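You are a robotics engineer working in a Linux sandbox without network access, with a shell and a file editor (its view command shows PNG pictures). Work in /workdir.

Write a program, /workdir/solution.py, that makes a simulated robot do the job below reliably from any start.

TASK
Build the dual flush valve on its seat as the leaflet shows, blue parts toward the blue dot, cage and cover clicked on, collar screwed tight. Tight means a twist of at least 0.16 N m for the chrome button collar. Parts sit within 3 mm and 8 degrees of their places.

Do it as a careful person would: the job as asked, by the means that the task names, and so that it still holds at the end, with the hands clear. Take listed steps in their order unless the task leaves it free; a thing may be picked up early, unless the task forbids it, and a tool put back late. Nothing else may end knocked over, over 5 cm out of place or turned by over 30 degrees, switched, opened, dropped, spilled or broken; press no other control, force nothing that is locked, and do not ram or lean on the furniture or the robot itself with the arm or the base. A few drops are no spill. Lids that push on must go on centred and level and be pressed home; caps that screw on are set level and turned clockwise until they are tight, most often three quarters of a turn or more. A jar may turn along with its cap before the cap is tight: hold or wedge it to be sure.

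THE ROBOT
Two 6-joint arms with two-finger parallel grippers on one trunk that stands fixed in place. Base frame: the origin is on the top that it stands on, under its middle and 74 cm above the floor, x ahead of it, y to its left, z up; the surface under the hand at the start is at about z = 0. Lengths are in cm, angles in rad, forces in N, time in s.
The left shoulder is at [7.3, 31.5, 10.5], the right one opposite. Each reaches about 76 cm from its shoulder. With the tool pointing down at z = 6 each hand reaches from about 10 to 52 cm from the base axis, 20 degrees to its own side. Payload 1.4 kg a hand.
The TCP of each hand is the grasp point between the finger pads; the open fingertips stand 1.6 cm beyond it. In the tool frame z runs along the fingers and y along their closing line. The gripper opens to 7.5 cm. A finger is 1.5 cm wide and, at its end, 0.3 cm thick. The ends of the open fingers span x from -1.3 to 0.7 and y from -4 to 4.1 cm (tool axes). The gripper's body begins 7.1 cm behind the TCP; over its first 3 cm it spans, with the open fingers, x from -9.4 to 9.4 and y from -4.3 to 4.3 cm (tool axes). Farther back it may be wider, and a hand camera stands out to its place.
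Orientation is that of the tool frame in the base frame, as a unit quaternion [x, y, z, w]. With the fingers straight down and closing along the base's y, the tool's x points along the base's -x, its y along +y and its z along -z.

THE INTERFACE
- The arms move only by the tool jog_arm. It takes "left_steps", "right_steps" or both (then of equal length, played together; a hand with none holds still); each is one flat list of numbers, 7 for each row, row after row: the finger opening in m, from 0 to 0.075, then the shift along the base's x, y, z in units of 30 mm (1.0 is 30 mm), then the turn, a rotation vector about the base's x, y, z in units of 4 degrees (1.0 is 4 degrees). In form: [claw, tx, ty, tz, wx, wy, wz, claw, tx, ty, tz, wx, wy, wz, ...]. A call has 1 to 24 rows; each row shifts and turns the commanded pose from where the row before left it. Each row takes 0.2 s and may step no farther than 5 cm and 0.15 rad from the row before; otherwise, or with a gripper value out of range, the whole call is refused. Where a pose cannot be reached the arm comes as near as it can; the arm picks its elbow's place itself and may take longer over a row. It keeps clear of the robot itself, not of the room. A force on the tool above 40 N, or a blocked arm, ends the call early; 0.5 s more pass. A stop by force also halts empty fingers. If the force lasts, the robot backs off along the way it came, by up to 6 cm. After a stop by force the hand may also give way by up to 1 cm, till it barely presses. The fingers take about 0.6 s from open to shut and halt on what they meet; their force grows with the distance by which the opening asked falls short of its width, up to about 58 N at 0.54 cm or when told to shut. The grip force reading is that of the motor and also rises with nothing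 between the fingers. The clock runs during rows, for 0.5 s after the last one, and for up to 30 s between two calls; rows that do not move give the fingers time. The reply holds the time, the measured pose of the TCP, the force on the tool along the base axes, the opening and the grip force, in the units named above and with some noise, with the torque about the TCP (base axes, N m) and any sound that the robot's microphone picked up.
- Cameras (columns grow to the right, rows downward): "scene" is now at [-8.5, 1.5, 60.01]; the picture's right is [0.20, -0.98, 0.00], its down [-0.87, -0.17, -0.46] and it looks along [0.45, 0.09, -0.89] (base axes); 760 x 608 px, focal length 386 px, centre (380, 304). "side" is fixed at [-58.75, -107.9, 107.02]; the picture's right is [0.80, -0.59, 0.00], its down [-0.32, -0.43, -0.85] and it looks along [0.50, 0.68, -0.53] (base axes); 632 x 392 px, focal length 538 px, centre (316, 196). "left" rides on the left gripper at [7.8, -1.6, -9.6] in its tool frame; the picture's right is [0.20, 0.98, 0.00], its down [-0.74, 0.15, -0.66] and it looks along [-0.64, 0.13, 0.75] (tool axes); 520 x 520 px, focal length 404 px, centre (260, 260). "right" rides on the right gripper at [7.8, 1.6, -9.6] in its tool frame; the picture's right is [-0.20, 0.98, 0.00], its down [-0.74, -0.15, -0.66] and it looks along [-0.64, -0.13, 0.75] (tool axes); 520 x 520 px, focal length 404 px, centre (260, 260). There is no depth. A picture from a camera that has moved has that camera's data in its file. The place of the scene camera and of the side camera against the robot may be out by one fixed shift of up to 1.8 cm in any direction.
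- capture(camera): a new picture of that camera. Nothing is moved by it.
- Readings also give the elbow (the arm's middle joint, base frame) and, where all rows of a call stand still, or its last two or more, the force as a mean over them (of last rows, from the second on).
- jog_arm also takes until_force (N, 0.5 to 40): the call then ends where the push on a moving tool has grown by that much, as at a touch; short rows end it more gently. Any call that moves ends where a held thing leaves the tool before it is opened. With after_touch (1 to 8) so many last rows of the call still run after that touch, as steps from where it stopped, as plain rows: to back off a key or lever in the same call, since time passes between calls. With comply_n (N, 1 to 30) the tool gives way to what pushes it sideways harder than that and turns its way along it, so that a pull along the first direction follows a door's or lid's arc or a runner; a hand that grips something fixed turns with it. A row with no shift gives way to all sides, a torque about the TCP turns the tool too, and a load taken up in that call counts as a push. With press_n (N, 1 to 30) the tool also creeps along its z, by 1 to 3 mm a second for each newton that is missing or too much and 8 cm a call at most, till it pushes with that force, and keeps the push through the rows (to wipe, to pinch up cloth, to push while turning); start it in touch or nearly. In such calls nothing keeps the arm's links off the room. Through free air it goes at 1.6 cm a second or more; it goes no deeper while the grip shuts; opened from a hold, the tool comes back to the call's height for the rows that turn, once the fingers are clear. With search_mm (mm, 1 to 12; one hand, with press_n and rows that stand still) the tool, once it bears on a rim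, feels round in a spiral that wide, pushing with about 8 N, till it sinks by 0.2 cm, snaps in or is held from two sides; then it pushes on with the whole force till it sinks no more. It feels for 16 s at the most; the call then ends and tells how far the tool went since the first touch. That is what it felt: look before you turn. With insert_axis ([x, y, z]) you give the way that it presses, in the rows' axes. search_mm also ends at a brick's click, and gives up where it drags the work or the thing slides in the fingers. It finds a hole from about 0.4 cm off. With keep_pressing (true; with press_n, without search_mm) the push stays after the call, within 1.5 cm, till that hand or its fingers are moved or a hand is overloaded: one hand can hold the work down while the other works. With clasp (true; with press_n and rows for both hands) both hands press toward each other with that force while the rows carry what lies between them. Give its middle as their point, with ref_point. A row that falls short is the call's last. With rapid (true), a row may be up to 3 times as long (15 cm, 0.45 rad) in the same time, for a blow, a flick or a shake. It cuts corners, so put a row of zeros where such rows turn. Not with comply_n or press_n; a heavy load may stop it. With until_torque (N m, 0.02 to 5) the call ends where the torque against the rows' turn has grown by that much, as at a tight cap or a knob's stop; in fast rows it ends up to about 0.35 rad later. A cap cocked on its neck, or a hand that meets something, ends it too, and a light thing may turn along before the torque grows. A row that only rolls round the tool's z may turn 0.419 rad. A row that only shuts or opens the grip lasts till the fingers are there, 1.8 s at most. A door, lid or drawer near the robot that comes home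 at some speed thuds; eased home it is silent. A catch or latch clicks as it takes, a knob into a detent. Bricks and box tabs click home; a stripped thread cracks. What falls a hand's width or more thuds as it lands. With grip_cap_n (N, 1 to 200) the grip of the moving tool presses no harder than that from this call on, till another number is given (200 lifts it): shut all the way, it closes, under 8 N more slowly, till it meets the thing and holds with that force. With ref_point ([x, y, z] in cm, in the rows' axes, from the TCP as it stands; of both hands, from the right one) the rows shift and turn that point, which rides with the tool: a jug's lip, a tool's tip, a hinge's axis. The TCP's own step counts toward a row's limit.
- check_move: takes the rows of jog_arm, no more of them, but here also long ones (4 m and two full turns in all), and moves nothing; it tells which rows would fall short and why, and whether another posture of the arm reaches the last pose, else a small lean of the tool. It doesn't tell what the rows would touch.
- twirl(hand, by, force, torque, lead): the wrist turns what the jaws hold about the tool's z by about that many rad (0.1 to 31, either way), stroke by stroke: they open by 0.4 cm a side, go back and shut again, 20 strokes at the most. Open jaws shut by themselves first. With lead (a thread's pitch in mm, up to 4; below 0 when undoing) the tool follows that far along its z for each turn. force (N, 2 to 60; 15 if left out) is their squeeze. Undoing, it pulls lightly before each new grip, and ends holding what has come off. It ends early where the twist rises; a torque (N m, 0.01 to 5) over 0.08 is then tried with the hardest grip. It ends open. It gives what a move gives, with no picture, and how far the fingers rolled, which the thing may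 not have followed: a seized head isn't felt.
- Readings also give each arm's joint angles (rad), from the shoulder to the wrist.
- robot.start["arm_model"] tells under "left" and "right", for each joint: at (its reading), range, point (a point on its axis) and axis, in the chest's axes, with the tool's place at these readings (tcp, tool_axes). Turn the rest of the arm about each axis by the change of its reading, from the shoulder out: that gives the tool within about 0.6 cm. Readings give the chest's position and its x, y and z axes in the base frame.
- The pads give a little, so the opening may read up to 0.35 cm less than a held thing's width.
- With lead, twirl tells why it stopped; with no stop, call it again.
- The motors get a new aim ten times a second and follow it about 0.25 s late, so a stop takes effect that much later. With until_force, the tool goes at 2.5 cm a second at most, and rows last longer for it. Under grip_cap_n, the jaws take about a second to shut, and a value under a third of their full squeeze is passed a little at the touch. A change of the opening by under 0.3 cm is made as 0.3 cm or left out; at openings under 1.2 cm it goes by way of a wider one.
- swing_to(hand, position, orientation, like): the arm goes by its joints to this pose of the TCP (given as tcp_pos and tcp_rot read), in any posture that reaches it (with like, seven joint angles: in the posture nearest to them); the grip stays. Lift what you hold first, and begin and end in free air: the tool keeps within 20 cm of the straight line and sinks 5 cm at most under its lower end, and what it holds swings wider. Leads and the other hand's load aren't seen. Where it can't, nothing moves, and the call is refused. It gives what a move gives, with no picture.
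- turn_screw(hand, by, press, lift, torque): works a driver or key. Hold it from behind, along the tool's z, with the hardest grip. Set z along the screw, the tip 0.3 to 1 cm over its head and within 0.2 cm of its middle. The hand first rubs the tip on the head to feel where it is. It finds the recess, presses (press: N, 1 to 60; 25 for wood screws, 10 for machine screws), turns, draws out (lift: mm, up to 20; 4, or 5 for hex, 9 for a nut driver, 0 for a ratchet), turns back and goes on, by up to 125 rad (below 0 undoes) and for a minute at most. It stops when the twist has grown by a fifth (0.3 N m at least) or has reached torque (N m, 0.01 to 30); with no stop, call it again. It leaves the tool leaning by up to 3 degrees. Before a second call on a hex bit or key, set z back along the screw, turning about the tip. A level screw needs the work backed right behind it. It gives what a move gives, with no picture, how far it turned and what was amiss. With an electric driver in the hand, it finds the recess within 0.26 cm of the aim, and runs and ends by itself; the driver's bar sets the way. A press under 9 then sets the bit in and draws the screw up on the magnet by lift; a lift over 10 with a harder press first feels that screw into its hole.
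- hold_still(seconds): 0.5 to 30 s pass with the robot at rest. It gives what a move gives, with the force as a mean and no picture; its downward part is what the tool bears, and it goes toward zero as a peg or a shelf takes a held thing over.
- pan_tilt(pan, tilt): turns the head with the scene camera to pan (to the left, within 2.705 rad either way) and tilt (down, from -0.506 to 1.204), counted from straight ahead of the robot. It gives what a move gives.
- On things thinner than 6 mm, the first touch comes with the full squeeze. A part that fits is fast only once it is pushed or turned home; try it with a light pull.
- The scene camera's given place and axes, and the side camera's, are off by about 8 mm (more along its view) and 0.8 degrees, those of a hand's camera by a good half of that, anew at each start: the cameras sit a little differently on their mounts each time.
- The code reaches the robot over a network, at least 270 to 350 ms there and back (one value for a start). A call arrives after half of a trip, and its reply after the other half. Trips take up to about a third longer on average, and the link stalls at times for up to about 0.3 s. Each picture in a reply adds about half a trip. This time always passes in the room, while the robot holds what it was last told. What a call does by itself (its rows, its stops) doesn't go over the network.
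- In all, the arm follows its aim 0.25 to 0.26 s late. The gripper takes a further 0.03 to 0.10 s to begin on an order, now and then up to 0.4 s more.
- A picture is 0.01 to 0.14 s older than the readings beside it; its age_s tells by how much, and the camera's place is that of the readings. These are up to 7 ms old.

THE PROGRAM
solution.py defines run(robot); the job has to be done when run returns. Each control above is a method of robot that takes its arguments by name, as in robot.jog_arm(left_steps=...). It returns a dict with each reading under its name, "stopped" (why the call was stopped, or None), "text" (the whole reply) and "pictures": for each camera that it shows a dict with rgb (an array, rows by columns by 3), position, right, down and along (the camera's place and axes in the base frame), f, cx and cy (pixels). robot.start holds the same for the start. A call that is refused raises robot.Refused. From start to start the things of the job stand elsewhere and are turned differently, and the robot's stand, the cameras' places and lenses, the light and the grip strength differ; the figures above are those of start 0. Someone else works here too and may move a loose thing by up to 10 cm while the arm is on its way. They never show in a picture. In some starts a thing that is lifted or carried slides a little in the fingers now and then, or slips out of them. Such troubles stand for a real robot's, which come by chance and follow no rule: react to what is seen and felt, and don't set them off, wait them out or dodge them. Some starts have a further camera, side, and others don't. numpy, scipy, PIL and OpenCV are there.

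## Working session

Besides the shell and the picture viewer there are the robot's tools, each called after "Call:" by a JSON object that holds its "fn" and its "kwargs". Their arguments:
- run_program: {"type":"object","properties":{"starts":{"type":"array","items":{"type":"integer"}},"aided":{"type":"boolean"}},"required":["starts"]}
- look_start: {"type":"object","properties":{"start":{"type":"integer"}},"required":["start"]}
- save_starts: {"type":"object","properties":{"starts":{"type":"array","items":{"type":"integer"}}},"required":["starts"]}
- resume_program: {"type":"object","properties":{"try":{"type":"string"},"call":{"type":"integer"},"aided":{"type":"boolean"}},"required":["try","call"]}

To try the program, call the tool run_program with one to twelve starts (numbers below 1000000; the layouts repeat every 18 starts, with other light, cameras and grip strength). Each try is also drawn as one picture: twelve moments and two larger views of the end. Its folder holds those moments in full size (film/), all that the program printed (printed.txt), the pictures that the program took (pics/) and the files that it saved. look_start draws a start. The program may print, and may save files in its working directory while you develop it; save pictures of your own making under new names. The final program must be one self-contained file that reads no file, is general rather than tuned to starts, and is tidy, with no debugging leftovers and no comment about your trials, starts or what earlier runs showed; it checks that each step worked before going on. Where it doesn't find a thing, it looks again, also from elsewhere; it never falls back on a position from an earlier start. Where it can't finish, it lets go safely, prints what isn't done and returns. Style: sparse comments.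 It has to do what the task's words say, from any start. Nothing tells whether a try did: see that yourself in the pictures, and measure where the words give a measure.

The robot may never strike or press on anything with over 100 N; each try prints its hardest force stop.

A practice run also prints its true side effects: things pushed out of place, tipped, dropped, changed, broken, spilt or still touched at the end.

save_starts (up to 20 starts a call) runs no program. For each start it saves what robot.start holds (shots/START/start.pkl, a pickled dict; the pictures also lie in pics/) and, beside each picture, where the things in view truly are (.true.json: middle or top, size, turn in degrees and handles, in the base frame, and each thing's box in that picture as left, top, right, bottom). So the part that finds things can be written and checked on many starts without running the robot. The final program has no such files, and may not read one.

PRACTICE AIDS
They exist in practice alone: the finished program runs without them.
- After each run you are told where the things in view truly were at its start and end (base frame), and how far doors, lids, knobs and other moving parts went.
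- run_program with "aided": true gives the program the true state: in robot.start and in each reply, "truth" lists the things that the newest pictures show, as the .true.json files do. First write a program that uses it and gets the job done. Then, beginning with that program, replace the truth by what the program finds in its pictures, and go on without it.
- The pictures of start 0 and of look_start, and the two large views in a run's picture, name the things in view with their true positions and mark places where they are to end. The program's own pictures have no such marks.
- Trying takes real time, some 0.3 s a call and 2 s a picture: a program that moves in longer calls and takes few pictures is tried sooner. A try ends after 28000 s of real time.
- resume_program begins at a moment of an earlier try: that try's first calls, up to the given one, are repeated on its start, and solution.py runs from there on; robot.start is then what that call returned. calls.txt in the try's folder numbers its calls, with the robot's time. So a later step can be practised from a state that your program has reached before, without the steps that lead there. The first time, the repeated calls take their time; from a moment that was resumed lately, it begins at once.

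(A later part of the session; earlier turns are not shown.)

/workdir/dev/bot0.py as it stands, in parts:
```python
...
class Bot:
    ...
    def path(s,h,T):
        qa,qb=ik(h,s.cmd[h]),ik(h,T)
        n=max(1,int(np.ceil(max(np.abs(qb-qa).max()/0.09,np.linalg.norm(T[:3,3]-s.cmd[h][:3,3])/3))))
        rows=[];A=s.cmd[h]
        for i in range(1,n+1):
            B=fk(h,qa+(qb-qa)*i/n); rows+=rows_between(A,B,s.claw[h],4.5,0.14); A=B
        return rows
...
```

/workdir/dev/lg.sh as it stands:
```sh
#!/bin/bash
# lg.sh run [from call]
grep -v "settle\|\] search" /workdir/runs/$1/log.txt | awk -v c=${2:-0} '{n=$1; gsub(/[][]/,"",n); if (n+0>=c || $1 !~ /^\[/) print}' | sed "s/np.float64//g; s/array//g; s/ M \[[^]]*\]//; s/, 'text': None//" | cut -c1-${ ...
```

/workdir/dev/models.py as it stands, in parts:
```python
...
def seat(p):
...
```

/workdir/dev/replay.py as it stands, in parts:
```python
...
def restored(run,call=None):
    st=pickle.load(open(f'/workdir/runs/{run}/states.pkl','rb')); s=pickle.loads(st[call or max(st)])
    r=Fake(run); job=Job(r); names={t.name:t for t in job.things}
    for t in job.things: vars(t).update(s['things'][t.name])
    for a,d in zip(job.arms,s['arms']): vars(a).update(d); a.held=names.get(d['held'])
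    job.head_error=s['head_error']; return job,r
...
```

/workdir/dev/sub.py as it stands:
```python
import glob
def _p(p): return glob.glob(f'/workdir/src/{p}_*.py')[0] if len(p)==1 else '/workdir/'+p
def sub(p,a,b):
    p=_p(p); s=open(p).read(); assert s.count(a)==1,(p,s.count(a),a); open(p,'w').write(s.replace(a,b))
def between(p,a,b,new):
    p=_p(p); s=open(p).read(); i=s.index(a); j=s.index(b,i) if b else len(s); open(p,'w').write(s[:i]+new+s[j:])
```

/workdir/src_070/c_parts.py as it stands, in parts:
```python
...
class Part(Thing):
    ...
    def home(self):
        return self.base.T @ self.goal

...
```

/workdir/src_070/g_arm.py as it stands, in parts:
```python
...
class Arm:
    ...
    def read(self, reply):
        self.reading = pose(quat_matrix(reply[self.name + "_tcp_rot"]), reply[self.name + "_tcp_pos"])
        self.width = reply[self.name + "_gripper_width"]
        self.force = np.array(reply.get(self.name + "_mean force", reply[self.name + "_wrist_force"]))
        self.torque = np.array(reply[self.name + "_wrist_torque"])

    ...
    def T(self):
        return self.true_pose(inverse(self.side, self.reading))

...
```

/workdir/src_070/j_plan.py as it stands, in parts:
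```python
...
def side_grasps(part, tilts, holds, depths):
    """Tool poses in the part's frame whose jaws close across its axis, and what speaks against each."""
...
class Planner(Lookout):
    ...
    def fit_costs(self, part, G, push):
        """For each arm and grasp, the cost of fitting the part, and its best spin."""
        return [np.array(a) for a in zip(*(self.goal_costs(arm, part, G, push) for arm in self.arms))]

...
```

```bash
cd /workdir && cp -r src src_081 && cat src/k_job.py
```

```text
# ---------------------------------------------------------------- the job

class Job(Planner):
    """upset: the valve needs a look after a mishap at it. threaded: the collar must not be lifted any more."""

    upset = threaded = False

    def pick(self, part):
        """Takes the part; gives the step that says how to go on."""
        middle = shift(*part.shape.middle)
        for attempt in range(4):
            step = self.plan(part) or self.make_room(part)
            arm, part.T = step.arm, step.T
            self.back_off(arm)
            arm.span, arm.opening = step.span, step.opening
            part.failed.append((arm, step.T @ step.G))
            self.go(arm, inverse(arm.side, step.T @ step.G @ shift(z=-LOOK)))
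            self.inspect(self.hand_view(arm), part)
            moved = gap(step.T @ middle, part.T @ middle)
            if norm(moved[:3]) < 1.5 and norm(moved[3:]) < 10 * DEG:
                break
            if attempt and norm(moved[:3]) < 1 and abs(moved[5]) < 10 * DEG and norm(moved[3:]) < 25 * DEG:
                # It has only rolled, which the jaws need not follow.
                level = nudge(step.T @ middle, moved * [1, 1, 0.5, 0, 0, 1]) @ inv(middle)
                step = step._replace(G=inv(part.T) @ level @ step.G)
                break
            part.failed.pop()
        else:
            raise Trouble(f"the {part.name} does not stay in one place")
        arm.reach(part.T @ step.G)
        if part in self.rods and abs(part.T[2, 2]) < 0.3:
            arm.sink(0.7, force=1.5)
        self.grasp(arm, part, step.G)
        self.lift(arm)
        return step

    def grasp(self, arm, part, G, slack=0.25):
        """Shuts the jaws on the part, and backs off if they close to the wrong width."""
        opening = arm.opening
        arm.jaws(0, part.squeeze)
        note("gripped", arm=arm)
        if not max(arm.span - (0.68 if part.name == "washer" else 0.45), 0.2) < arm.width < arm.span + slack:
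            empty = arm.width < 0.2
            arm.jaws(opening)
            arm.slide(arm.aimed @ shift(z=-LOOK))
            if empty and not self.other(arm).held:
                part.miss()
            raise Trouble(f"the jaws did not close on the {part.name}")
        part.searches = 0
        arm.held, arm.grip, arm.match = part, inv(arm.T) @ part.T, 1.0
        arm.grip[1, 3] -= move(arm.grip, move(G, (0, 0, 1.0)))[1]

    def make_room(self, part):
        """For a part that no usual grasp will take: measures it and its neighbours from close by and plans again."""
        view = self.close_view(part.middle())
        if view:
            self.inspect(view, part)
            for thing in self.standing(part, self.leaflet):
                if thing.doubt > 0.2 and norm(thing.middle() - part.middle()) < 14:
                    score, T = track(view, thing.shape, thing.T, self.standing(thing), ON_TABLE, 25)
                    if score > 0.4:
                        thing.T, thing.doubt = T, 0.1
        step = view and (self.plan(part) or self.rescue(part))
        if not step:
            part.miss()
            raise Trouble(f"no grasp brings the {part.name} to its place")
        return step

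    def hand_over(self, giver, _=None):
        """Passes the held part to the other hand, which fits it; puts it down elsewhere if that cannot be done."""
        part, taker = giver.held, self.other(giver)
        with suppress(Trouble):
            self.fit_held(giver, [self.hand_view(giver)])
        meeting = self.meeting(giver, part, inv(giver.grip), giver.span)
        if meeting is None:
            return self.put_away(giver)
        giving, taking, T, goal = meeting
        giver.grip, G = inv(giving) @ T, inv(T) @ taking
        self.park(taker)
        self.go(giver, inverse(giver.side, giving))
        taker.span = float(part.widths(G))
        taker.opening = opening_for(taker.span)
        self.go(taker, inverse(taker.side, taking @ shift(z=-LOOK)), meet=True)
        view = self.hand_view(taker)
        score, part.T = track(view, part.shape, giver.T @ giver.grip, self.standing(), spread(0.8, 5), 40)
        note("inspect", part=part, score=score, T=part.T, view=view, bodies=self.standing(), was=giver.T @ giver.grip)
        if score < 0.2:
            raise Trouble(f"the {part.name} is not to be seen in the other hand")
        taker.reach(part.T @ G)
        self.grasp(taker, part, G, slack=0.9)
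        giver.held = None
        giver.jaws(giver.span + 1.0)
        giver.slide(giver.aimed @ shift(z=-LOOK))
        self.park(giver)
        self.fit_part(taker, goal)

    def lift(self, arm, spare=0.0):
        """Raises the held part a little, and far enough to draw it off the valve."""
        part, T = arm.held, arm.T @ arm.grip
        arm.rise(spare + (max(part.home()[2, 3] + part.clear + HOVER - T[2, 3], 0.5) if part.over_home(T) else 3.0))

    def set_down(self, arm, T):
        part = arm.held
        self.go(arm, inverse(arm.side, shift(z=3) @ T @ inv(arm.grip)))
        with suppress(Trouble):
            self.fit_held(arm, [self.hand_view(arm)])
        arm.slide(shift(z=2.8) @ T @ inv(arm.grip))
        arm.slide(shift(z=1.5) @ T @ inv(arm.grip), 0.5)
        arm.sink(2.6, force=2)
        part.failed = []
        note("set down", arm=arm, miss=gap(T, arm.T @ arm.grip))
        part.T, part.doubt = part.at_rest(arm.T @ arm.grip), 0.2
        arm.jaws(arm.span + 0.9)
        arm.held = None
        arm.slide(arm.aimed @ shift(z=-1))
        arm.opening = opening_for(arm.span)
        arm.slide(arm.aimed @ shift(z=1 - LOOK))

    def line_up(self, arm, watchers, home, height, within, approach=0.6 * UP):
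        """Holds the part over its home at about this height; gives the true height and the way down."""
        part = arm.held
        for attempt in range(6):
            local = self.sight_held(arm, watchers)
            goal = (part.spun_like(home, part.T) if part.turns == 0 else home) @ shift(z=height)
            note("hover", part=part, off=gap(goal, part.T))
            near = abs(part.T[2, 3] - goal[2, 3]) < 0.5
            if attempt and near and part.misses_by(part.T, goal) < within * (1.2 + 0.15 * attempt + 2 * (attempt > 3)):
                return move(inv(home), part.T[:3, 3])[2], -(local @ home)[:3, 2]
            if not arm.settle(local @ goal, within, approach):
                approach = approach + 0.45 * unit(approach * [1, 1, 0])
        raise Trouble(f"the {part.name} cannot be lined up")

    def screw(self, arm, down):
        """Turns the collar clockwise, stroke by stroke, in a grip that slips before the cage can be levered off."""
        part, first = arm.held, arm.T
        axis, wide = pose(turn_onto(UP, -down), (first @ arm.grip)[:3, 3]), arm.span + 1.4

        def joints(angle, turned):
            return inverse(arm.side, axis @ pose(rz(angle)) @ shift(z=-PITCH * turned / (2 * PI)) @ inv(axis) @ first)

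        def swing_back(angle):
            arm.jaws(wide)
            arm.swing(list(joints(np.linspace(at, angle, 4)[1:], turned)))
            return angle

        arm.jaws(wide)
        arm.held, self.threaded = None, True
        self.park(self.other(arm))
        angles = np.arange(-90, 91, 3) * DEG
        q = joints(angles, 5 * PI)
        blocked = angles[(margin(q) < 0.08) | (self.room(arm, q, wide, [part], other=True) < 0.15)]
        low = blocked[blocked < 0].max(initial=-PI / 2) + 3 * DEG
        high = blocked[blocked > 0].min(initial=PI / 2) - 3 * DEG
        at, turned, twists = 0.0, 0.0, []
        while len(twists) < 5:
            if turned > 10 * PI or high - low < 15 * DEG:
                raise Trouble("the collar does not turn tight")
            at = swing_back(high)
            arm.jaws(0, 10)
            while at > low + DEG and len(twists) < 5:
                arm.squeeze = 14 if twists else 10
                by = np.arange(1.5 * DEG, min(at - low + DEG, (7 if twists else 25) * DEG), 1.5 * DEG)
                arm.follow(joints(at - by, turned + by), force=3)
                at, turned = at - by[-1], turned + by[-1]
                twists = twists + [arm.torque[2]] if np.mean(twists[-2:] + [arm.torque[2]]) > 0.17 else []
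                note("turn", arm=arm, turned=round(turned / DEG), miss=gap(arm.aimed, arm.T))
            arm.target = arm.q
            arm.press(0)
        swing_back(0.0)

    def click(self, arm, needed):
        """Presses ever harder till this many catches are shut."""
        for force in (8, 14, 20, 26, 32, 37, 42):
            if self.robot.clicks < needed and may_press(arm.side, arm.target, force):
                arm.press(force)
                note("pressed", arm=arm, force=force, miss=gap(arm.aimed, arm.T))

    def insert(self, arm, goal, watchers):
        """Lowers the held part into its place till the fingers must let go; gives the height left and the way down."""
        part = arm.held
        home, hover, approach = part.base.T @ goal, part.entry + HOVER, 0.6 * UP
        if part.beside():
            # A lone button leans over its twin's place, so the twin comes in aslant and nudges it upright.
            hover, approach = part.entry + 0.35, home[:3, :3] @ (0.9, 0, 1.35)
            self.line_up(arm, watchers, pose(p=approach) @ home, hover, 0.2)
        elif part.clear > part.entry and not part.twin:
            height, down = self.line_up(arm, watchers, home, part.clear + HOVER, 0.15)
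            arm.sink(height - hover - 0.4, down)
        for _ in range(3):
            height, down = self.line_up(arm, watchers, home, hover, 0.06, approach)
            release = self.release_height(arm, part.spun_like(home, part.T))
            seated = 0.75 if part.name == "collar" else 0.5
            enough = 1.1 if part.twin else max(release + 0.2, part.entry - GUIDED, seated)
            height -= arm.sink(height - release + 0.4 * (release == 0 or part.beside()), down)
            askew = 0.0
            if height > enough:
                arm.sink(1.0, down, force=5, search_mm=3)
            if height > enough or part.beside():
                local = self.sight_held(arm, watchers, SLIPS[:1])
                height = max(move(inv(home), part.T[:3, 3])[2], 0)
                askew = part.misses_by(part.T, part.spun_like(home, part.T) @ shift(z=height))
            note("sunk", arm=arm, height=round(float(height), 2), release=float(release), askew=round(askew, 2))
            if height < enough and askew < 0.6:
                if part.beside():
                    # A finger now bears on the twin, and would twist it in opening.
                    arm.slide(local @ home @ shift(z=min(height + 0.1, 1.05)) @ inv(arm.grip), 0.1)
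                    note("eased", arm=arm, miss=gap(arm.aimed, arm.T))
                return height, down
            arm.press(0)
            arm.rise(max(hover + approach[2] - height, 1.0))
        raise Trouble(f"the {part.name} does not go into its place")

    def fit_part(self, arm, goal):
        part = arm.held
        home = part.base.T @ goal
        heights = np.r_[part.clear + HOVER + np.array([1.5, 0.8, 0]), part.clear / 2, 0]
        sweep = inverse(arm.side, home @ shift(z=heights) @ inv(arm.grip))
        sweep = sweep[(margin(sweep) > 0.08) | (np.arange(5) > 1)]
        self.upset = True
        self.go(arm, sweep[0])
        watchers = self.watch(arm, move(home, UP * (part.entry + part.clear) / 2.5), sweep)
        height, down = self.insert(arm, goal, watchers)
        part.T, part.doubt = home, 0.0
        if part.push:
            arm.held = None
            self.click(arm, self.catches() + 1)
        arm.press(0)
        if part.name == "collar":
            self.screw(arm, down)
            watchers = []
        self.let_go(arm)
        self.back_off(arm, max(part.entry + HOVER, 2.5) - height)
        self.verify([arm] + watchers, part)
        if part.beside():
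            self.verify([arm] + watchers, part.twin)
        self.upset = False

    def let_go(self, arm):
        """Opens the jaws as wide as there is room for, so that they drag nothing along as they rise."""
        openings = np.minimum(arm.span + np.array([0.7, 1.1, 1.5, 2.0]), 7.5)
        rising = inverse(arm.side, shift(z=[0, 0.7, 1.5, 2.5]) @ arm.T)
        rooms = np.array([self.room(arm, rising, opening).min() for opening in openings])
        arm.jaws(openings[np.minimum.accumulate(rooms) >= min(rooms[0] - 0.02, 0.25)].max())
        arm.held = None

    def catches(self):
        return sum(part.fitted and part.push > 0 for part in self.parts)

    def tap(self, arm, part, local):
        """Pushes the high side of a part that has stuck on its way down with the shut fingertips."""
        top = move(local @ part.T, part.shape.points[part.shape.points[:, 2] > part.shape.points[:, 2].max() - 0.02])
        high, lookout = top[top[:, 2].argmax()], arm.aimed
        spot = high + (top.mean(0) - high) * min(0.5 / norm(top.mean(0) - high), 1)
        tool = pose(lookout[:3, :3], spot) @ shift(-0.2, 0, -1.6)
        above = shift(z=max(lookout[2, 3] - tool[2, 3], 2.0)) @ tool
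        if self.room(arm, inverse(arm.side, np.array([above, tool])), 0.0, [part], other=True).min() > -0.1:
            arm.slide(shift(z=above[2, 3] - lookout[2, 3]) @ lookout)
            arm.jaws(0, 20)
            arm.slide(above, 0.7, free=True)
            arm.run_in(shift(z=0.6) @ tool, 0.6 * UP)
            arm.sink(2.8, force=4)
            note("tapped", arm=arm, miss=gap(tool, arm.T))
            arm.press(0)
            arm.rise(above[2, 3] - arm.T[2, 3])
            arm.jaws(opening_for(arm.span))
            arm.slide(lookout, free=True)

    def verify(self, arms, part):
        """Looks whether a part that was let go sits in its place, and taps it home if it has stuck."""
        part.fitted = False
        for attempt in range(3):
            seen, local = self.sight_placed(arms, part)
            if part.push and self.robot.clicks > self.catches() and (seen < 0.25 or part.off_home() > 1):
                part.T = part.spun_like(part.home(), part.T)
            elif seen < 0.25:
                part.lose(part.home()[:3, 3], fell=True)
                raise Trouble(f"the {part.name} is not on the valve")
            if part.off_home() < (0.45 if part.name == "washer" and attempt < 2 else 1):
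                return part.accept()
            if attempt == 2 or part.firm:
                break
            self.tap(arms[0], part, local)
        raise Trouble(f"the {part.name} does not sit right")

    def review(self, part):
        """After a mishap at the valve: looks whether the part lies on it and the unfastened parts are in place."""
        arms = self.surround(move(self.seat.T, UP * max(0.6 * part.home()[2, 3], 3)))
        if part.T is None or part.over_home(part.T):
            score, T = self.sight_stray(arms, part)
            if score > 0.36:
                part.T, part.doubt = part.spun_like(T, part.home()), 0.1
                if part.off_home() < 0.8 and part.name != "collar":
                    part.accept()
            elif part.T is not None:
                part.lose(part.middle(), fell=True)
        if part.T is not None and part.over_home(part.T) and part.firm:
            return
        for other in [p for p in self.parts if p.fitted and p is not part][::-1]:
            if other.firm:
                break
            if not any(p.fitted and p.base is other for p in self.parts):
                other.fitted = False
                if self.sight_placed(arms, other)[0] < 0.25:
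                    other.lose(other.home()[:3, 3], fell=True)
                    return self.review(other)
                if other.off_home() < 1.3:
                    other.accept()

    def take_hold(self, part, height, push=0):
        """Shuts a hand on a part that is on the valve, at this height and fit to push this hard; gives the arm."""
        G = side_grasps(part, np.arange(-30, 50, 2.5), [height], [0.4])[0]
        for force in (push, 0.86 * push):
            costs, spins = self.fit_costs(part, G, force)
            if costs.min() < np.inf:
                break
        else:
            raise Trouble(f"the {part.name} cannot be taken on the valve")
        a, g = np.unravel_index(costs.argmin(), costs.shape)
        arm, tool = self.arms[a], part.home() @ spins[a, g] @ G[g]
        self.back_off(arm)
        arm.span, arm.opening = part.across, part.across + 1.3
        self.go(arm, inverse(arm.side, shift(z=part.clear + HOVER) @ tool))
        view = self.valve_views([arm], part)[0][0]
        tool = arm.T @ arm.mount @ inv(view.T) @ tool
        arm.slide(shift(z=part.clear) @ tool, 0.5, free=True)
        arm.slide(tool, 0.5, free=True)
        arm.jaws(0, 10 + push)
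        arm.target, arm.grip = arm.q, inv(G[g])
        return arm

    def click_again(self, part):
        """Takes the cage by its top or the cover by its rim, stands the valve upright if it leans, and presses."""
        cage, height = (part, 8.4) if part.name == "cage" else (part.base, 9.3)
        arm = self.take_hold(cage, height, part.push)
        upright = cage.home() @ inv(arm.grip)
        note("held again", arm=arm, part=part, miss=gap(upright, arm.T))
        if norm(gap(arm.T, upright)[:2]) > 0.4:
            arm.slide(upright, 0.2)
        self.click(arm, self.robot.clicks + 1)
        arm.press(0)
        self.let_go(arm)
        self.back_off(arm, cage.clear)

    def tighten_again(self, collar):
        collar.T = collar.home()
        arm = self.take_hold(collar, collar.holds[0])
        arm.held = collar
        self.screw(arm, -UP)
        self.let_go(arm)
        self.back_off(arm, 2.5)
        self.verify([arm], collar)

    def put_away(self, arm):
        """Sets the held part down on the table: at rest if the grip allows it, else as low as it will go."""
        part = arm.held
        poses = self.stops(part)[0]
        costs, _ = self.table_costs(arm, part, poses, inv(arm.grip)[None], False)
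        for k in np.argsort(costs[:, 0])[:30]:
            cost, spin = self.table_costs(arm, part, poses[k:k + 1], inv(arm.grip)[None], True)
            if cost[0, 0] < np.inf:
                return self.set_down(arm, poses[k] @ spin[0, 0])
        heading, tilt = combinations(np.arange(0, 360, 20) * DEG, np.arange(-30, 46, 15) * DEG)
        tools = tool_pose(poses[::len(poses) // 14 + 1, None, :3, 3] * [1, 1, 0], heading, tilt).reshape(-1, 4, 4)
        tools[:, 2, 3] = np.maximum(-move(tools @ arm.grip, part.shape.points)[..., 2].min(1), 2.2)
        q = inverse(arm.side, np.array([tools, shift(z=3) @ tools, tools @ shift(z=-LOOK)]))
        costs = strain(q).max(0) + move(tools @ arm.grip, part.shape.middle)[:, 2]
        costs[self.room(arm, q[0], opening_for(arm.span)) < 0.2] = np.inf
        if costs.min() == np.inf:
            raise Trouble(f"no place to set the {part.name} down")
        self.set_down(arm, tools[costs.argmin()] @ arm.grip)
        part.lose(part.middle(), fell=True)

    def free_hands(self):
        """Backs both hands away from whatever they touch and empties them."""
        for arm in self.arms:
            for _ in range(3):
                try:
                    if arm.held and arm.held.guided(arm.T @ arm.grip):
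                        arm.held.T, arm.held = arm.T @ arm.grip, None
                    if arm.held:
                        self.lift(arm, spare=2.5)
                        self.put_away(arm)
                    else:
                        arm.jaws(arm.opening or arm.width + 0.7)
                        self.back_off(arm)
                    break
                except MISHAPS as mishap:
                    print(f"While freeing the {arm.name} hand: {mishap}")
                    note("trouble", what=mishap)

    def persist(self, step, what, tries=8):
        """Repeats a step till it reports that it is done, starting afresh after each mishap."""
        for _ in range(4 * tries):
            try:
                if step():
                    return
            except MISHAPS as mishap:
                print(f"Trying again: {mishap}")
                note("trouble", what=mishap)
                self.free_hands()
                tries -= 1
                if not tries:
                    break
        raise Trouble(f"gave up on {what}")

    def advance(self, last):
        """Takes the first unfitted part one step nearer to its place; tells whether all up to last are fitted."""
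        due = self.parts[:self.parts.index(last) + 1]
        part = next((p for p in due if not p.fitted), last)
        if any(arm.held for arm in self.arms):
            raise Trouble("a hand is not free")
        if part.fitted:
            pass
        elif part.name == "collar" and self.threaded:
            self.tighten_again(part)
        elif self.upset:
            self.review(part)
            self.upset = False
        elif part.T is None:
            part.searches += 1
            near = self.seat.T[:3, 3] if part.last_seen is None else part.last_seen
            # Now and then all loose things are sought anew, in case this part was taken for one of them.
            sought = [part] if part.searches % 3 else [thing for thing in self.loose if not thing.fitted]
            self.search(sought, near, looks=6 if part.searches == 1 else 40, patience=6 * part.searches)
            if part.T is None:
                part.lose(part.last_seen, fell=True)
                self.upset = True
                raise Trouble(f"the {part.name} was not found")
        else:
            step = self.pick(part)
            getattr(self, step.then)(step.arm, step.goal)
        for pushed in 2 * [p for p in due[::-1] if p.push and p.fitted]:
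            if part.fitted and self.robot.clicks < self.catches():
                self.click_again(pushed)
        if part.fitted and part.push and self.robot.clicks < self.catches():
            raise Trouble(f"the {part.name} does not click on")
        return all(p.fitted for p in due)

    def withdraw(self):
        """Lowers and lets go of whatever is still held, and takes both hands away."""
        for arm in self.arms:
            if arm.held:
                arm.sink(30, force=2)
                arm.jaws(arm.span + 0.9)
                arm.held = None
                self.back_off(arm, 3)
        for arm in self.arms:
            self.park(arm)
        return True


def run(robot):
    job = Job(robot)
    try:
        job.persist(job.survey, "the survey of the table", 3)
        for part in job.parts:
            note("begin", job=job, part=part)
            job.persist(lambda: job.advance(part), f"the {part.name}")
        print("The valve is built" + (", but a catch may be open." if job.robot.clicks < job.catches() else "."))
    except Trouble as trouble:
        print(f"Stopped: {trouble}. Not fitted: {', '.join(p.name for p in job.parts if not p.fitted) or 'nothing'}.")
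    try:
        job.persist(job.withdraw, "parking the arms", 3)
    except Trouble as trouble:
        print(f"Stopped: {trouble}.")
```

```bash
cd /workdir && cat dev/x_pop.py; cat dev/build.py; wc -l src/*.py
```

```text
def dev_survey(self):
    if DEV["calls"]:
        return True
    DEV["calls"] = RESUME[1]
    s, args = pickle.loads(pickle.load(open(f"/workdir/runs/072_start146/looks.pkl", "rb"))[460, "sight_placed"])
    restore(self, s)
    for arm in self.arms:
        arm.read(NOW[0])
        arm.aim, arm.target = arm.reading, arm.q
    self.robot.clicks = 1
    arm, collar = self.arms[1], self.parts[8]
    self.back_off(arm, 2.5)
    self.verify([arm], collar)
    self.upset = False
    return True


NOW = []
inner_run = run
Job.survey = dev_survey


def run(robot):
    NOW.append(robot.start)
    inner_run(robot)


real_advance, POPS = Job.advance, [(5, 0), (0, 5), (-4, -3)]


def advance(self, last):
    done = real_advance(self, last)
    if done and POPS and last.name in ("collar", "blue button", "green button"):
        side = np.array(POPS.pop(0))
        collar = self.parts[8]
        arm = self.take_hold(collar, 2.4, 20)
        q0 = arm.q
        for k in (0.6, 0.8, 1.0, 1.2, 1.5, 1.8, 2.2):
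            T, points, axes = chain(arm.side, q0)
            wound = np.cross(axes, T[:3, 3] - points) @ np.r_[k * side, 0] / 100 / STIFFNESS
            end = arm.motors(q0) + wound + PLAY * np.clip(wound / PLAY, -1, 1)
            arm.play(forward(arm.side, np.array([end, end, end])))
            note("shove", arm=arm, k=k, miss=gap(arm.aimed, arm.T))
            if self.robot.clicks < 2:
                break
        arm.jaws(7.0)
        arm.press(0)
        self.back_off(arm, 3)
        self.robot.capture(camera="scene")
        say({n: (t["centre"], t["tilt"]) for n, t in DEV["truth"].items() if "cage" in n or "cover" in n})
        done = real_advance(self, last)
        self.robot.capture(camera="scene")
        say(self.robot.clicks, {n: (t["centre"], t["tilt"]) for n, t in DEV["truth"].items() if "cage" in n or "cover" in n})
    return done


Job.advance = advance
"""build.py [final] [RESUME=run,call] [STOP=part] [EXTRA=file]"""
import glob,sys,re
src=''.join(open(f).read().rstrip('\n')+'\n\n\n' for f in sorted(glob.glob('/workdir/src/*.py'))).rstrip('\n')+'\n'
a=dict(x.split('=') for x in sys.argv[1:] if '=' in x)
if 'final' in sys.argv:
    src=''.join(l for l in src.splitlines(True) if not l.strip().startswith('note('))
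else:
    d=open('/workdir/dev/debug.py').read()
    if 'RESUME' in a: r,c=a['RESUME'].split(','); d=d.replace('RESUME = None',f'RESUME = ("{r}", {c})')
    if 'STOP' in a: d=d.replace('STOP = None',f'STOP = "{a["STOP"]}"')
    if 'FORGET' in a: d=d.replace('FORGET = None',f'FORGET = "{a["FORGET"]}"')
    src+=d
    if 'EXTRA' in a: src+='\n'+open(a['EXTRA']).read()
open('/workdir/solution.py','w').write(src); compile(src,'s','exec'); print(len(src.splitlines()),'lines')
   120 src/a_geom.py
   159 src/b_shape.py
   240 src/c_parts.py
   243 src/d_fit.py
   114 src/e_kin.py
   314 src/f_find.py
   233 src/g_arm.py
   150 src/h_world.py
   366 src/i_look.py
   285 src/j_plan.py
   465 src/k_job.py
  2689 total
```

```bash
cd /workdir && python3 dev/build.py >/dev/null && cat > dev/t83.py <<'EOF'
exec(open('/workdir/dev/replay.py').read())
seen=set()
for d in sorted(glob.glob('/workdir/runs/0[67][09]_*'))[::-1]:
    run=os.path.basename(d); lay=int(run.split('start')[1])%18
    if lay in seen: continue
    try: job,r=restored(run)
    except Exception as e: continue
    if sum(p.fitted for p in job.parts)<10: continue
    seen.add(lay)
    last=job.parts[-1]; last.T=last.home(); last.fitted=True
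    cage=job.parts[2]; out=[]
    for h in (7.0,7.4,7.8,8.4):
        G=side_grasps(cage,np.arange(-30,50,2.5),[h],[0.4])[0]
        s=f"h{h}:"
        for f in (cage.push,0.86*cage.push):
            costs,spins=job.fit_costs(cage,G,f)
            s+=f" {np.isfinite(costs).sum()}"
        out.append(s)
    print(lay,job.seat.T[:2,3].round(),cage.push,out)
EOF
python3 dev/t83.py; grep -n "def fit_costs" -A42 src/j_plan.py; grep -n "def side_grasps" -A25 src/*.py; grep -n '"cage"' src/*.py
```

```text
2 [34. -2.] 38 ['h7.0: 0 2', 'h7.4: 0 2', 'h7.8: 6 11', 'h8.4: 9 17']
17 [35. 21.] 38 ['h7.0: 2 2', 'h7.4: 2 2', 'h7.8: 4 7', 'h8.4: 12 17']
16 [32. -9.] 38 ['h7.0: 2 2', 'h7.4: 2 2', 'h7.8: 8 9', 'h8.4: 7 9']
15 [28.  7.] 38 ['h7.0: 3 3', 'h7.4: 3 3', 'h7.8: 3 5', 'h8.4: 5 17']
14 [34. 11.] 38 ['h7.0: 4 4', 'h7.4: 4 4', 'h7.8: 5 7', 'h8.4: 11 16']
13 [35.  2.] 38 ['h7.0: 0 3', 'h7.4: 0 3', 'h7.8: 1 8', 'h8.4: 0 11']
12 [33.  2.] 38 ['h7.0: 0 5', 'h7.4: 1 6', 'h7.8: 2 9', 'h8.4: 3 17']
11 [ 35. -28.] 38 ['h7.0: 0 0', 'h7.4: 2 2', 'h7.8: 6 6', 'h8.4: 15 18']
10 [34.  2.] 38 ['h7.0: 0 3', 'h7.4: 0 3', 'h7.8: 1 8', 'h8.4: 2 16']
9 [33. -7.] 38 ['h7.0: 0 3', 'h7.4: 0 2', 'h7.8: 4 7', 'h8.4: 6 11']
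8 [34. 12.] 38 ['h7.0: 3 3', 'h7.4: 3 3', 'h7.8: 5 6', 'h8.4: 12 15']
7 [34.  2.] 38 ['h7.0: 0 3', 'h7.4: 0 3', 'h7.8: 1 8', 'h8.4: 2 15']
3 [33. -9.] 38 ['h7.0: 2 3', 'h7.4: 1 2', 'h7.8: 4 6', 'h8.4: 5 9']
6 [33. 22.] 38 ['h7.0: 3 3', 'h7.4: 3 3', 'h7.8: 7 9', 'h8.4: 14 19']
5 [28.  7.] 38 ['h7.0: 3 3', 'h7.4: 4 4', 'h7.8: 7 9', 'h8.4: 14 26']
4 [28.  7.] 38 ['h7.0: 3 3', 'h7.4: 4 4', 'h7.8: 6 8', 'h8.4: 11 23']
1 [34. -8.] 38 ['h7.0: 1 3', 'h7.4: 0 2', 'h7.8: 4 7', 'h8.4: 6 13']
0 [29. 18.] 38 ['h7.0: 3 3', 'h7.4: 2 2', 'h7.8: 3 6', 'h8.4: 12 15']
154:    def fit_costs(self, part, G, push):
155-        """For each arm and grasp, the cost of fitting the part, and its best spin."""
156-        return [np.array(a) for a in zip(*(self.goal_costs(arm, part, G, push) for arm in self.arms))]
157-
158-    def free_spots(self, part, count):
159-        """Places on the table with room around them, spread out."""
160-        x, y = combinations(np.arange(12, 47, 2.0), np.arange(-46, 47, 2.0))
161-        spots = np.c_[x, y + self.seat.T[1, 3], 0 * x]
162-        room = np.linalg.norm(spots[:, None, :2] - [(0, 0), (6, 30), (6, -30)], axis=2).min(1) - 12
163-        for thing in self.standing(part):
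164-            distance = thing.shape.distance(move(inv(thing.T), spots + 0.3 * UP))
165-            room = np.minimum(room, distance - 5 * (thing is self.leaflet))
166-        room[np.linalg.norm(spots[:, None, :2] - [(6, 30), (6, -30)], axis=2).min(1) > 47] = 0
167-        chosen = []
168-        while len(chosen) < count and room.max() > part.shape.radius + 1:
169-            chosen.append(spots[np.minimum(room, part.shape.radius + 8).argmax()])
170-            room[np.linalg.norm(spots - chosen[-1], axis=1) < 9] = 0
171-        return chosen
172-
173-    def stops(self, part, count=14):
174-        """Poses on the table at which the part may be set down, with the index of each one's rest."""
175-        poses = [(pose(rz(yaw), spot) @ rest, i)
176-                 for spot in self.free_spots(part, count) for i, rest in enumerate(part.rests)
177-                 for yaw in (np.arange(24) * 15 * DEG if part.turns or i else [0])]
178-        return np.array([T for T, _ in poses]).reshape(-1, 4, 4), np.array([i for _, i in poses], int)
179-
180-    def plan(self, part):
181-        """The next step, which fits the part or sets it down where a better grasp can take it; or None."""
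182-
183-        def step(a, g, then, goal):
184-            span = float(part.widths(G[g]))
185-            return Step(self.arms[a], part.T @ spins[a, g], G[g], span, opening_for(span), then, goal)
186-
187-        G, own, usable = grasps(part)
188-        takes, spins = self.take_costs(part, G, own)
189-        homes, home_spins = self.fit_costs(part, G, part.push)
190-        a, g = np.unravel_index((takes + homes).argmin(), takes.shape)
191-        direct = step(a, g, "fit_part", part.goal @ home_spins[a, g])
192-        if takes[a, g] + homes[a, g] < takes.min() + homes.min() + REGRASP:
193-            note("plan", part=part, cost=(takes[a, g], homes[a, g]), G=G[g], arm=self.arms[a])
194-            return direct
195-        poses, rests = self.stops(part)
196-        stop = np.full((len(poses), 2, len(G)), np.inf, np.float32)
src/j_plan.py:16:def side_grasps(part, tilts, holds, depths):
src/j_plan.py-17-    """Tool poses in the part's frame whose jaws close across its axis, and what speaks against each."""
src/j_plan.py-18-    headings = [h for h in np.arange(24 if part.turns else 1) * 15 * DEG if part.pinch(h)[2] < 1.1]
src/j_plan.py-19-    heading, tilt, hold, depth = combinations(headings, tilts * DEG, holds, depths)
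src/j_plan.py-20-    x, y, stagger = np.array([part.pinch(h) for h in headings])[np.searchsorted(headings, heading)].T
src/j_plan.py-21-    tips = shift(-0.05 - 0.3 * np.sin(2 * tilt) * (depth < 0.5), 0, depth - 1.72)
src/j_plan.py-22-    G = tool_pose(np.c_[x, y, hold], heading, tilt) @ tips
src/j_plan.py-23-    cost = 0.4 * (depth < 0.5) + 2 * (depth < 0.3) + 0.25 * np.array([holds.index(h) for h in hold]) + 3 * stagger
src/j_plan.py-24-    return G, cost + 1.5 * (part.across is None) * (np.abs(np.cos(heading)) > 0.7)
src/j_plan.py-25-
src/j_plan.py-26-
src/j_plan.py-27-def reachable(part, G, widths):
src/j_plan.py-28-    """Which of the tool poses G the open fingers get to without meeting the part."""
src/j_plan.py-29-    ok = np.zeros(len(G), bool)
src/j_plan.py-30-    for width in np.unique(widths):
src/j_plan.py-31-        k = np.flatnonzero(widths == width)
src/j_plan.py-32-        for opening, back in ((width + 0.7, 0), (opening_for(width), 1), (opening_for(width), 2.5)):
src/j_plan.py-33-            balls = carry_balls(G[k] @ shift(z=-back), hand_balls(1, opening))
src/j_plan.py-34-            room = part.shape.distance(balls[..., :3].reshape(-1, 3)).reshape(balls.shape[:-1]) - balls[..., 3]
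src/j_plan.py-35-            k = k[room.min(1) > 0.05]
src/j_plan.py-36-        ok[k] = True
src/j_plan.py-37-    return ok
src/j_plan.py-38-
src/j_plan.py-39-
src/j_plan.py-40-@lru_cache(maxsize=None)
src/j_plan.py-41-def grasps(part):
src/c_parts.py:222:    cage = Part("cage", cage_shape(), WHITE, 1, [rx(-95 * DEG), rx(95 * DEG)], seat, shift(z=2.4),
src/k_job.py:333:        cage, height = (part, 8.4) if part.name == "cage" else (part.base, 9.3)
```

```bash
cd /workdir/dev && cat > e29.py <<'EOF'
from sub import *
sub('k','cage, height = (part, 8.4) if','cage, height = (part, 7.4) if')
EOF
python3 e29.py && cd .. && python3 dev/build.py RESUME=072_start146,459 EXTRA=dev/x_pop.py && dev/lg.sh 079_start146 0 200 | grep -n "shove\|pressed\|held again\|click\|cage" | head -80
```

```text
2970 lines
3:[466]   held again {} [-0.1 -1.7 0.7mm -0.3 0.4 -0.2deg] F [0.01 0.05 0.44] w 5.54
4:[467]   pressed {'force': 8} [-0.2 -0.6 -1.2mm -0.4 0.2 0.1deg] F [ 1.    1.47 10.9 ] w 5.54
5:[468]   pressed {'force': 14} [-0.7 -1.6 -2.0mm -0.7 0.3 0.0deg] F [ 0.06  0.92 15.23] w 5.54
6:[469]   pressed {'force': 20} [-2.4 -3.8 -4.6mm -1.2 0.7 0.1deg] F [ 0.02  0.95 20.69] w 5.54
8:[470]   pressed {'force': 26} [-2.5 -4.3 -9.7mm -1.8 1.4 0.0deg] F [ 0.39  1.94 21.67] w 5.52
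9:[479]   shove {'k': 0.6} [2.1 -1.1 -0.1mm -0.0 -0.3 -0.3deg] F [-2.57  1.43  1.94] w 5.56
10:[480]   shove {'k': 0.8} [2.3 -1.0 -0.0mm 0.1 -0.3 -0.2deg] F [-5.44 -0.05 -0.16] w 5.56
11:[481]   shove {'k': 1.0} [2.6 -0.9 -0.0mm 0.1 -0.3 -0.2deg] F [-5.75  1.22  1.  ] w 5.56
12:[482]   shove {'k': 1.2} [2.7 -0.6 0.1mm 0.1 -0.3 -0.2deg] F [-6.1   1.19  1.  ] w 5.56
13:[483]   shove {'k': 1.5} [3.1 -0.5 0.1mm 0.2 -0.4 -0.2deg] F [-10.2   -0.67  -0.52] w 5.56
14:[484]   shove {'k': 1.8} [3.5 -0.2 0.1mm 0.2 -0.6 -0.1deg] F [-10.69   0.25  -0.34] w 5.56
15:[485]   shove {'k': 2.2} [4.1 -0.1 0.1mm 0.2 -0.6 -0.1deg] F [-11.18   1.75   0.54] w 5.56
17:[489] {'valve cage': ([33.3, -3.2, 7.7], 0), 'grey valve cover': ([33.3, -3.2, 12.5], 0)}
18:[494]   held again {} [-1.2 -4.6 0.6mm 0.0 0.5 -0.4deg] F [1.53 1.21 0.4 ] w 5.52
19:[496]   pressed {'force': 8} [-2.4 -3.7 -0.5mm -0.8 0.3 -0.1deg] F [-0.39 -1.34  8.47] w 5.52
20:[497]   pressed {'force': 14} [-2.7 -4.6 -1.5mm -0.9 0.6 -0.2deg] F [ 0.75  0.4  14.4 ] w 5.52
21:[498]   pressed {'force': 20} [-4.3 -6.4 -3.9mm -1.5 0.9 -0.2deg] F [ 0.57  0.47 19.68] w 5.52
22:[499]   pressed {'force': 26} [-4.6 -7.6 -8.7mm -2.2 1.3 -0.1deg] F [ 1.19  1.03 21.7 ] w 5.52
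23:[500]   pressed {'force': 32} [-4.7 -8.4 -10.0mm -2.4 1.5 -0.1deg] F [ 2.5   1.99 27.85] w 5.52
24:[501]   pressed {'force': 37} [-4.9 -8.9 -10.5mm -2.7 1.6 -0.2deg] F [ 2.06  1.37 31.13] w 5.52
25:[509]   held again {} [-0.8 -0.3 0.2mm 0.4 -0.2 0.2deg] F [1.02 0.27 1.99] w 5.56
26:[510]   pressed {'force': 8} [-0.8 -0.6 -0.9mm -0.2 -0.1 0.1deg] F [1.99 0.95 9.02] w 5.56
27:[511]   pressed {'force': 14} [-1.3 -1.8 -1.6mm -0.5 0.0 0.1deg] F [ 2.25  1.12 13.06] w 5.56
28:[512]   pressed {'force': 20} [-2.1 -2.8 -2.9mm -0.9 0.2 0.1deg] F [ 2.65  0.58 18.47] w 5.56
29:[513]   pressed {'force': 26} [-3.3 -4.0 -6.7mm -1.4 0.7 0.2deg] F [ 1.97  0.82 22.58] w 5.56
30:[514]   pressed {'force': 32} [-3.4 -4.3 -9.1mm -1.7 0.8 0.3deg] F [ 3.17  1.91 26.37] w 5.56
31:[515]   pressed {'force': 37} [-3.0 -5.2 -9.6mm -1.8 0.8 0.2deg] F [ 2.87  2.39 30.49] w 5.56
32:[523]   held again {} [-1.0 -0.9 2.6mm 0.6 0.0 -0.3deg] F [1.01 0.67 0.43] w 5.52
33:[524]   pressed {'force': 8} [-0.6 -0.9 -1.2mm -0.6 -0.1 0.1deg] F [ 0.36 -0.23  6.56] w 5.52
34:[525]   pressed {'force': 14} [-1.0 -2.9 -2.4mm -1.0 -0.1 -0.0deg] F [ 1.52  1.3  11.64] w 5.5
35:[526]   pressed {'force': 20} [-0.8 -3.8 -3.1mm -1.3 0.0 -0.2deg] F [ 1.51  1.41 16.35] w 5.5
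36:[527]   pressed {'force': 26} [-1.9 -5.5 -5.8mm -1.8 0.3 -0.2deg] F [ 1.88  2.01 20.59] w 5.52
37:[528]   pressed {'force': 32} [-2.0 -6.0 -9.5mm -2.4 0.8 -0.1deg] F [ 2.71  3.03 24.68] w 5.52
38:[529]   pressed {'force': 37} [-3.5 -5.3 -10.1mm -2.7 0.7 0.1deg] F [ 4.09  2.53 30.83] w 5.52
39:[537]   held again {} [-2.1 -1.4 -0.1mm 0.2 -0.1 -0.0deg] F [0.2  0.02 1.38] w 5.54
40:[538]   pressed {'force': 8} [-1.3 -0.6 -1.0mm -0.1 -0.2 0.2deg] F [0.81 0.86 8.29] w 5.52
41:[539]   pressed {'force': 14} [-1.3 -2.2 -1.8mm -0.4 0.1 0.0deg] F [ 1.3   1.19 11.69] w 5.52
42:[540]   pressed {'force': 20} [-2.0 -3.1 -3.1mm -0.7 0.2 0.0deg] F [ 2.23  1.17 18.34] w 5.52
43:[541]   pressed {'force': 26} [-3.3 -4.0 -6.7mm -1.4 0.7 0.1deg] F [ 1.23  0.35 20.22] w 5.52
44:[542]   pressed {'force': 32} [-3.5 -4.6 -8.9mm -2.0 0.9 0.1deg] F [ 1.85  1.25 24.89] w 5.52
45:[543]   pressed {'force': 37} [-4.0 -4.8 -9.4mm -2.0 1.0 0.3deg] F [ 1.76  1.01 28.79] w 5.52
46:[547] 1 {'valve cage': ([33.3, -3.1, 7.6], 0), 'grey valve cover': ([33.3, -3.1, 12.4], 0)}
64:[588]   held again {} [-0.8 -1.1 -1.7mm 0.6 0.4 -0.6deg] F [0.45 0.27 0.1 ] w 5.54
65:[589]   pressed {'force': 8} [0.0 -1.2 -1.1mm -0.4 -0.1 0.0deg] F [2.18 1.22 9.64] w 5.54
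66:[590]   pressed {'force': 14} [-0.6 -2.9 -2.2mm -0.7 0.1 -0.0deg] F [ 1.82  1.65 14.59] w 5.54
67:[591]   pressed {'force': 20} [-0.9 -4.2 -3.2mm -1.1 0.3 -0.1deg] F [ 0.59  1.06 18.61] w 5.54
68:[592]   pressed {'force': 26} [-2.7 -4.8 -7.7mm -1.9 0.8 0.2deg] F [ 2.22  1.16 22.47] w 5.54
70:[593]   pressed {'force': 32} [-2.2 -6.3 -9.3mm -2.3 0.8 -0.1deg] F [ 2.03  1.25 28.27] w 5.54
71:[602]   shove {'k': 0.6} [-1.3 1.8 0.4mm 0.2 0.3 0.1deg] F [ 0.48 -3.71 -0.85] w 5.54
72:[603]   shove {'k': 0.8} [-1.4 2.1 0.6mm 0.3 0.1 0.2deg] F [-0.08 -4.88 -1.69] w 5.56
73:[604]   shove {'k': 1.0} [-1.5 2.3 0.6mm 0.4 0.2 0.3deg] F [-0.72 -5.52 -1.97] w 5.56
74:[605]   shove {'k': 1.2} [-1.6 2.6 0.8mm 0.5 0.3 0.3deg] F [-1.03 -7.74 -2.41] w 5.56
75:[606]   shove {'k': 1.5} [-1.7 3.1 0.8mm 0.6 0.2 0.3deg] F [-1.17 -9.34 -3.26] w 5.56
77:[607]   shove {'k': 1.8} [4.1 29.6 10.4mm 6.0 -2.4 2.3deg] F [-0.07 -3.11 -1.94] w 5.54
78:[611] {'valve cage': ([33.3, -3.2, 7.7], 0), 'grey valve cover': ([33.3, -3.2, 12.5], 0)}
79:[616]   held again {} [-2.1 -2.7 2.9mm 0.2 0.1 -0.4deg] F [0.89 0.46 0.24] w 5.5
80:[617]   pressed {'force': 8} [-0.2 -1.4 -1.4mm -0.4 -0.1 0.0deg] F [ 0.26 -0.03  6.98] w 5.5
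81:[618]   pressed {'force': 14} [-1.3 -2.6 -2.1mm -0.9 0.0 0.0deg] F [ 0.7   0.29 12.23] w 5.5
82:[619]   pressed {'force': 20} [-1.7 -3.3 -2.9mm -1.2 0.2 0.1deg] F [ 1.12  0.29 17.41] w 5.5
83:[620]   pressed {'force': 26} [-2.2 -5.5 -7.9mm -1.9 0.8 0.0deg] F [ 1.04  0.72 20.66] w 5.5
85:[621]   pressed {'force': 32} [-2.1 -5.7 -10.5mm -2.3 0.9 0.1deg] F [ 2.23  2.14 25.11] w 5.5
86:[625] 2 {'valve cage': ([33.3, -3.2, 7.6], 0), 'grey valve cover': ([33.3, -3.2, 12.4], 0)}
115:[681]   shove {'k': 0.6} [-0.9 -0.9 -0.3mm -0.2 0.0 0.1deg] F [4.67 1.88 1.11] w 5.56
116:[682]   shove {'k': 0.8} [-2.0 -1.4 -0.7mm -0.4 0.3 0.2deg] F [6.25 3.47 2.32] w 5.56
117:[683]   shove {'k': 1.0} [-1.8 -2.1 -0.9mm -0.5 0.3 0.2deg] F [5.71 3.21 0.51] w 5.56
118:[684]   shove {'k': 1.2} [-1.9 -2.4 -0.9mm -0.6 0.3 0.1deg] F [7.02 3.47 0.49] w 5.56
120:[685]   shove {'k': 1.5} [-7.6 -8.1 2.0mm -1.3 1.0 0.0deg] F [5.02 2.81 3.98] w 5.54
121:[689] {'valve cage': ([33.3, -3.2, 7.7], 0), 'grey valve cover': ([33.3, -3.2, 12.5], 0)}
122:[694]   held again {} [-0.9 -2.3 2.1mm 0.6 0.1 -0.4deg] F [1.05 0.64 0.77] w 5.52
123:[695]   pressed {'force': 8} [-0.7 -0.3 -1.5mm -0.4 0.0 0.0deg] F [1.64 0.44 7.95] w 5.52
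124:[696]   pressed {'force': 14} [-0.7 -1.9 -2.4mm -0.7 0.1 -0.0deg] F [ 0.72  0.37 13.82] w 5.52
125:[697]   pressed {'force': 20} [-1.1 -3.4 -3.3mm -1.3 0.3 -0.1deg] F [ 0.34  0.27 18.22] w 5.52
126:[698]   pressed {'force': 26} [-2.0 -5.2 -8.3mm -2.0 0.8 -0.1deg] F [ 1.75  1.49 21.69] w 5.52
127:[699]   pressed {'force': 32} [-2.4 -5.5 -11.0mm -2.3 0.9 0.1deg] F [ 2.28  1.4  25.96] w 5.52
128:[700]   pressed {'force': 37} [-2.4 -6.4 -11.3mm -2.6 0.9 0.0deg] F [ 3.08  3.13 30.69] w 5.52
129:[708]   held again {} [-1.7 -2.0 -0.7mm 0.6 -0.1 -0.3deg] F [ 0.07 -0.16  0.56] w 5.52
130:[709]   pressed {'force': 8} [-0.6 -0.5 -0.9mm -0.5 -0.1 0.0deg] F [1.61 0.23 8.03] w 5.52
131:[710]   pressed {'force': 14} [-1.7 -1.4 -1.7mm -0.8 0.2 0.0deg] F [ 2.02  0.64 12.5 ] w 5.52
132:[711]   pressed {'force': 20} [-1.7 -2.4 -2.4mm -0.9 0.4 0.1deg] F [ 2.43  1.26 16.51] w 5.52
133:[712]   pressed {'force': 26} [-3.0 -3.9 -5.5mm -1.5 0.7 0.1deg] F [ 2.26  1.17 22.51] w 5.52
```

Call:
{"fn": "resume_program", "kwargs": {"try": "runs/071_start146", "call": 459, "aided": true}}

```text
start 146: the program ran to its end; ended at 1819 s after 224 calls; force stops 0; side effects: none; picture: runs/081_start146/film.png
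truly, at the start (base frame, cm): red valve washer middle [21.7, -11.9, 0.5], turned -60.0 degrees; grey lift tube middle [40.4, 26.6, 3.9], turned 131.0 degrees; blue float middle [34.4, 18.3, 2.1], turned -161.0 degrees; green float middle [47.6, -25.3, 1.3], turned -23.0 degrees; blue dotted button middle [25.2, 11.6, 1.1], turned 111.0 degrees; green dotted button middle [47.7, -9.5, 1.1], turned -178.0 degrees; valve cage middle [20.4, -43.2, 3.1], turned 108.0 degrees; grey valve cover middle [44.8, 13.5, 1.2], turned 109.0 degrees; chrome button collar middle [36.2, -19.9, 1.7], turned 6.0 degrees; valve leaflet middle [61.8, -4.5, 13.3], turned -91.0 degrees
truly, at the end (base frame, cm): red valve washer middle [33.3, -3.3, 2.9], turned -61.0 degrees; grey lift tube middle [42.1, -3.5, 2.0], turned 98.0 degrees; blue float middle [45.1, 2.1, 1.8], turned 99.0 degrees; green float middle [47.7, -7.3, 4.2], turned 104.0 degrees; blue push rod middle [49.1, 3.8, 0.3], turned -112.0 degrees; blue dotted button middle [33.2, 0.3, 3.8], turned -85.0 degrees; green push rod middle [52.7, -1.6, 0.3], turned 0.0 degrees; green dotted button middle [47.7, -9.5, 1.1], turned -178.0 degrees; valve cage middle [44.6, -2.9, 3.2], turned -79.0 degrees; grey valve cover middle [49.3, -2.1, 2.9], turned 101.0 degrees; chrome button collar middle [50.7, -1.8, 2.9], turned 105.0 degrees; valve leaflet middle [62.4, -4.5, 13.3], turned -91.0 degrees
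Trying again: the blue button is not on the valve
Trying again: the blue button is not where it was seen
Trying again: the blue button is not where it was seen
AttributeError: 'Thing' object has no attribute 'fitted'
```

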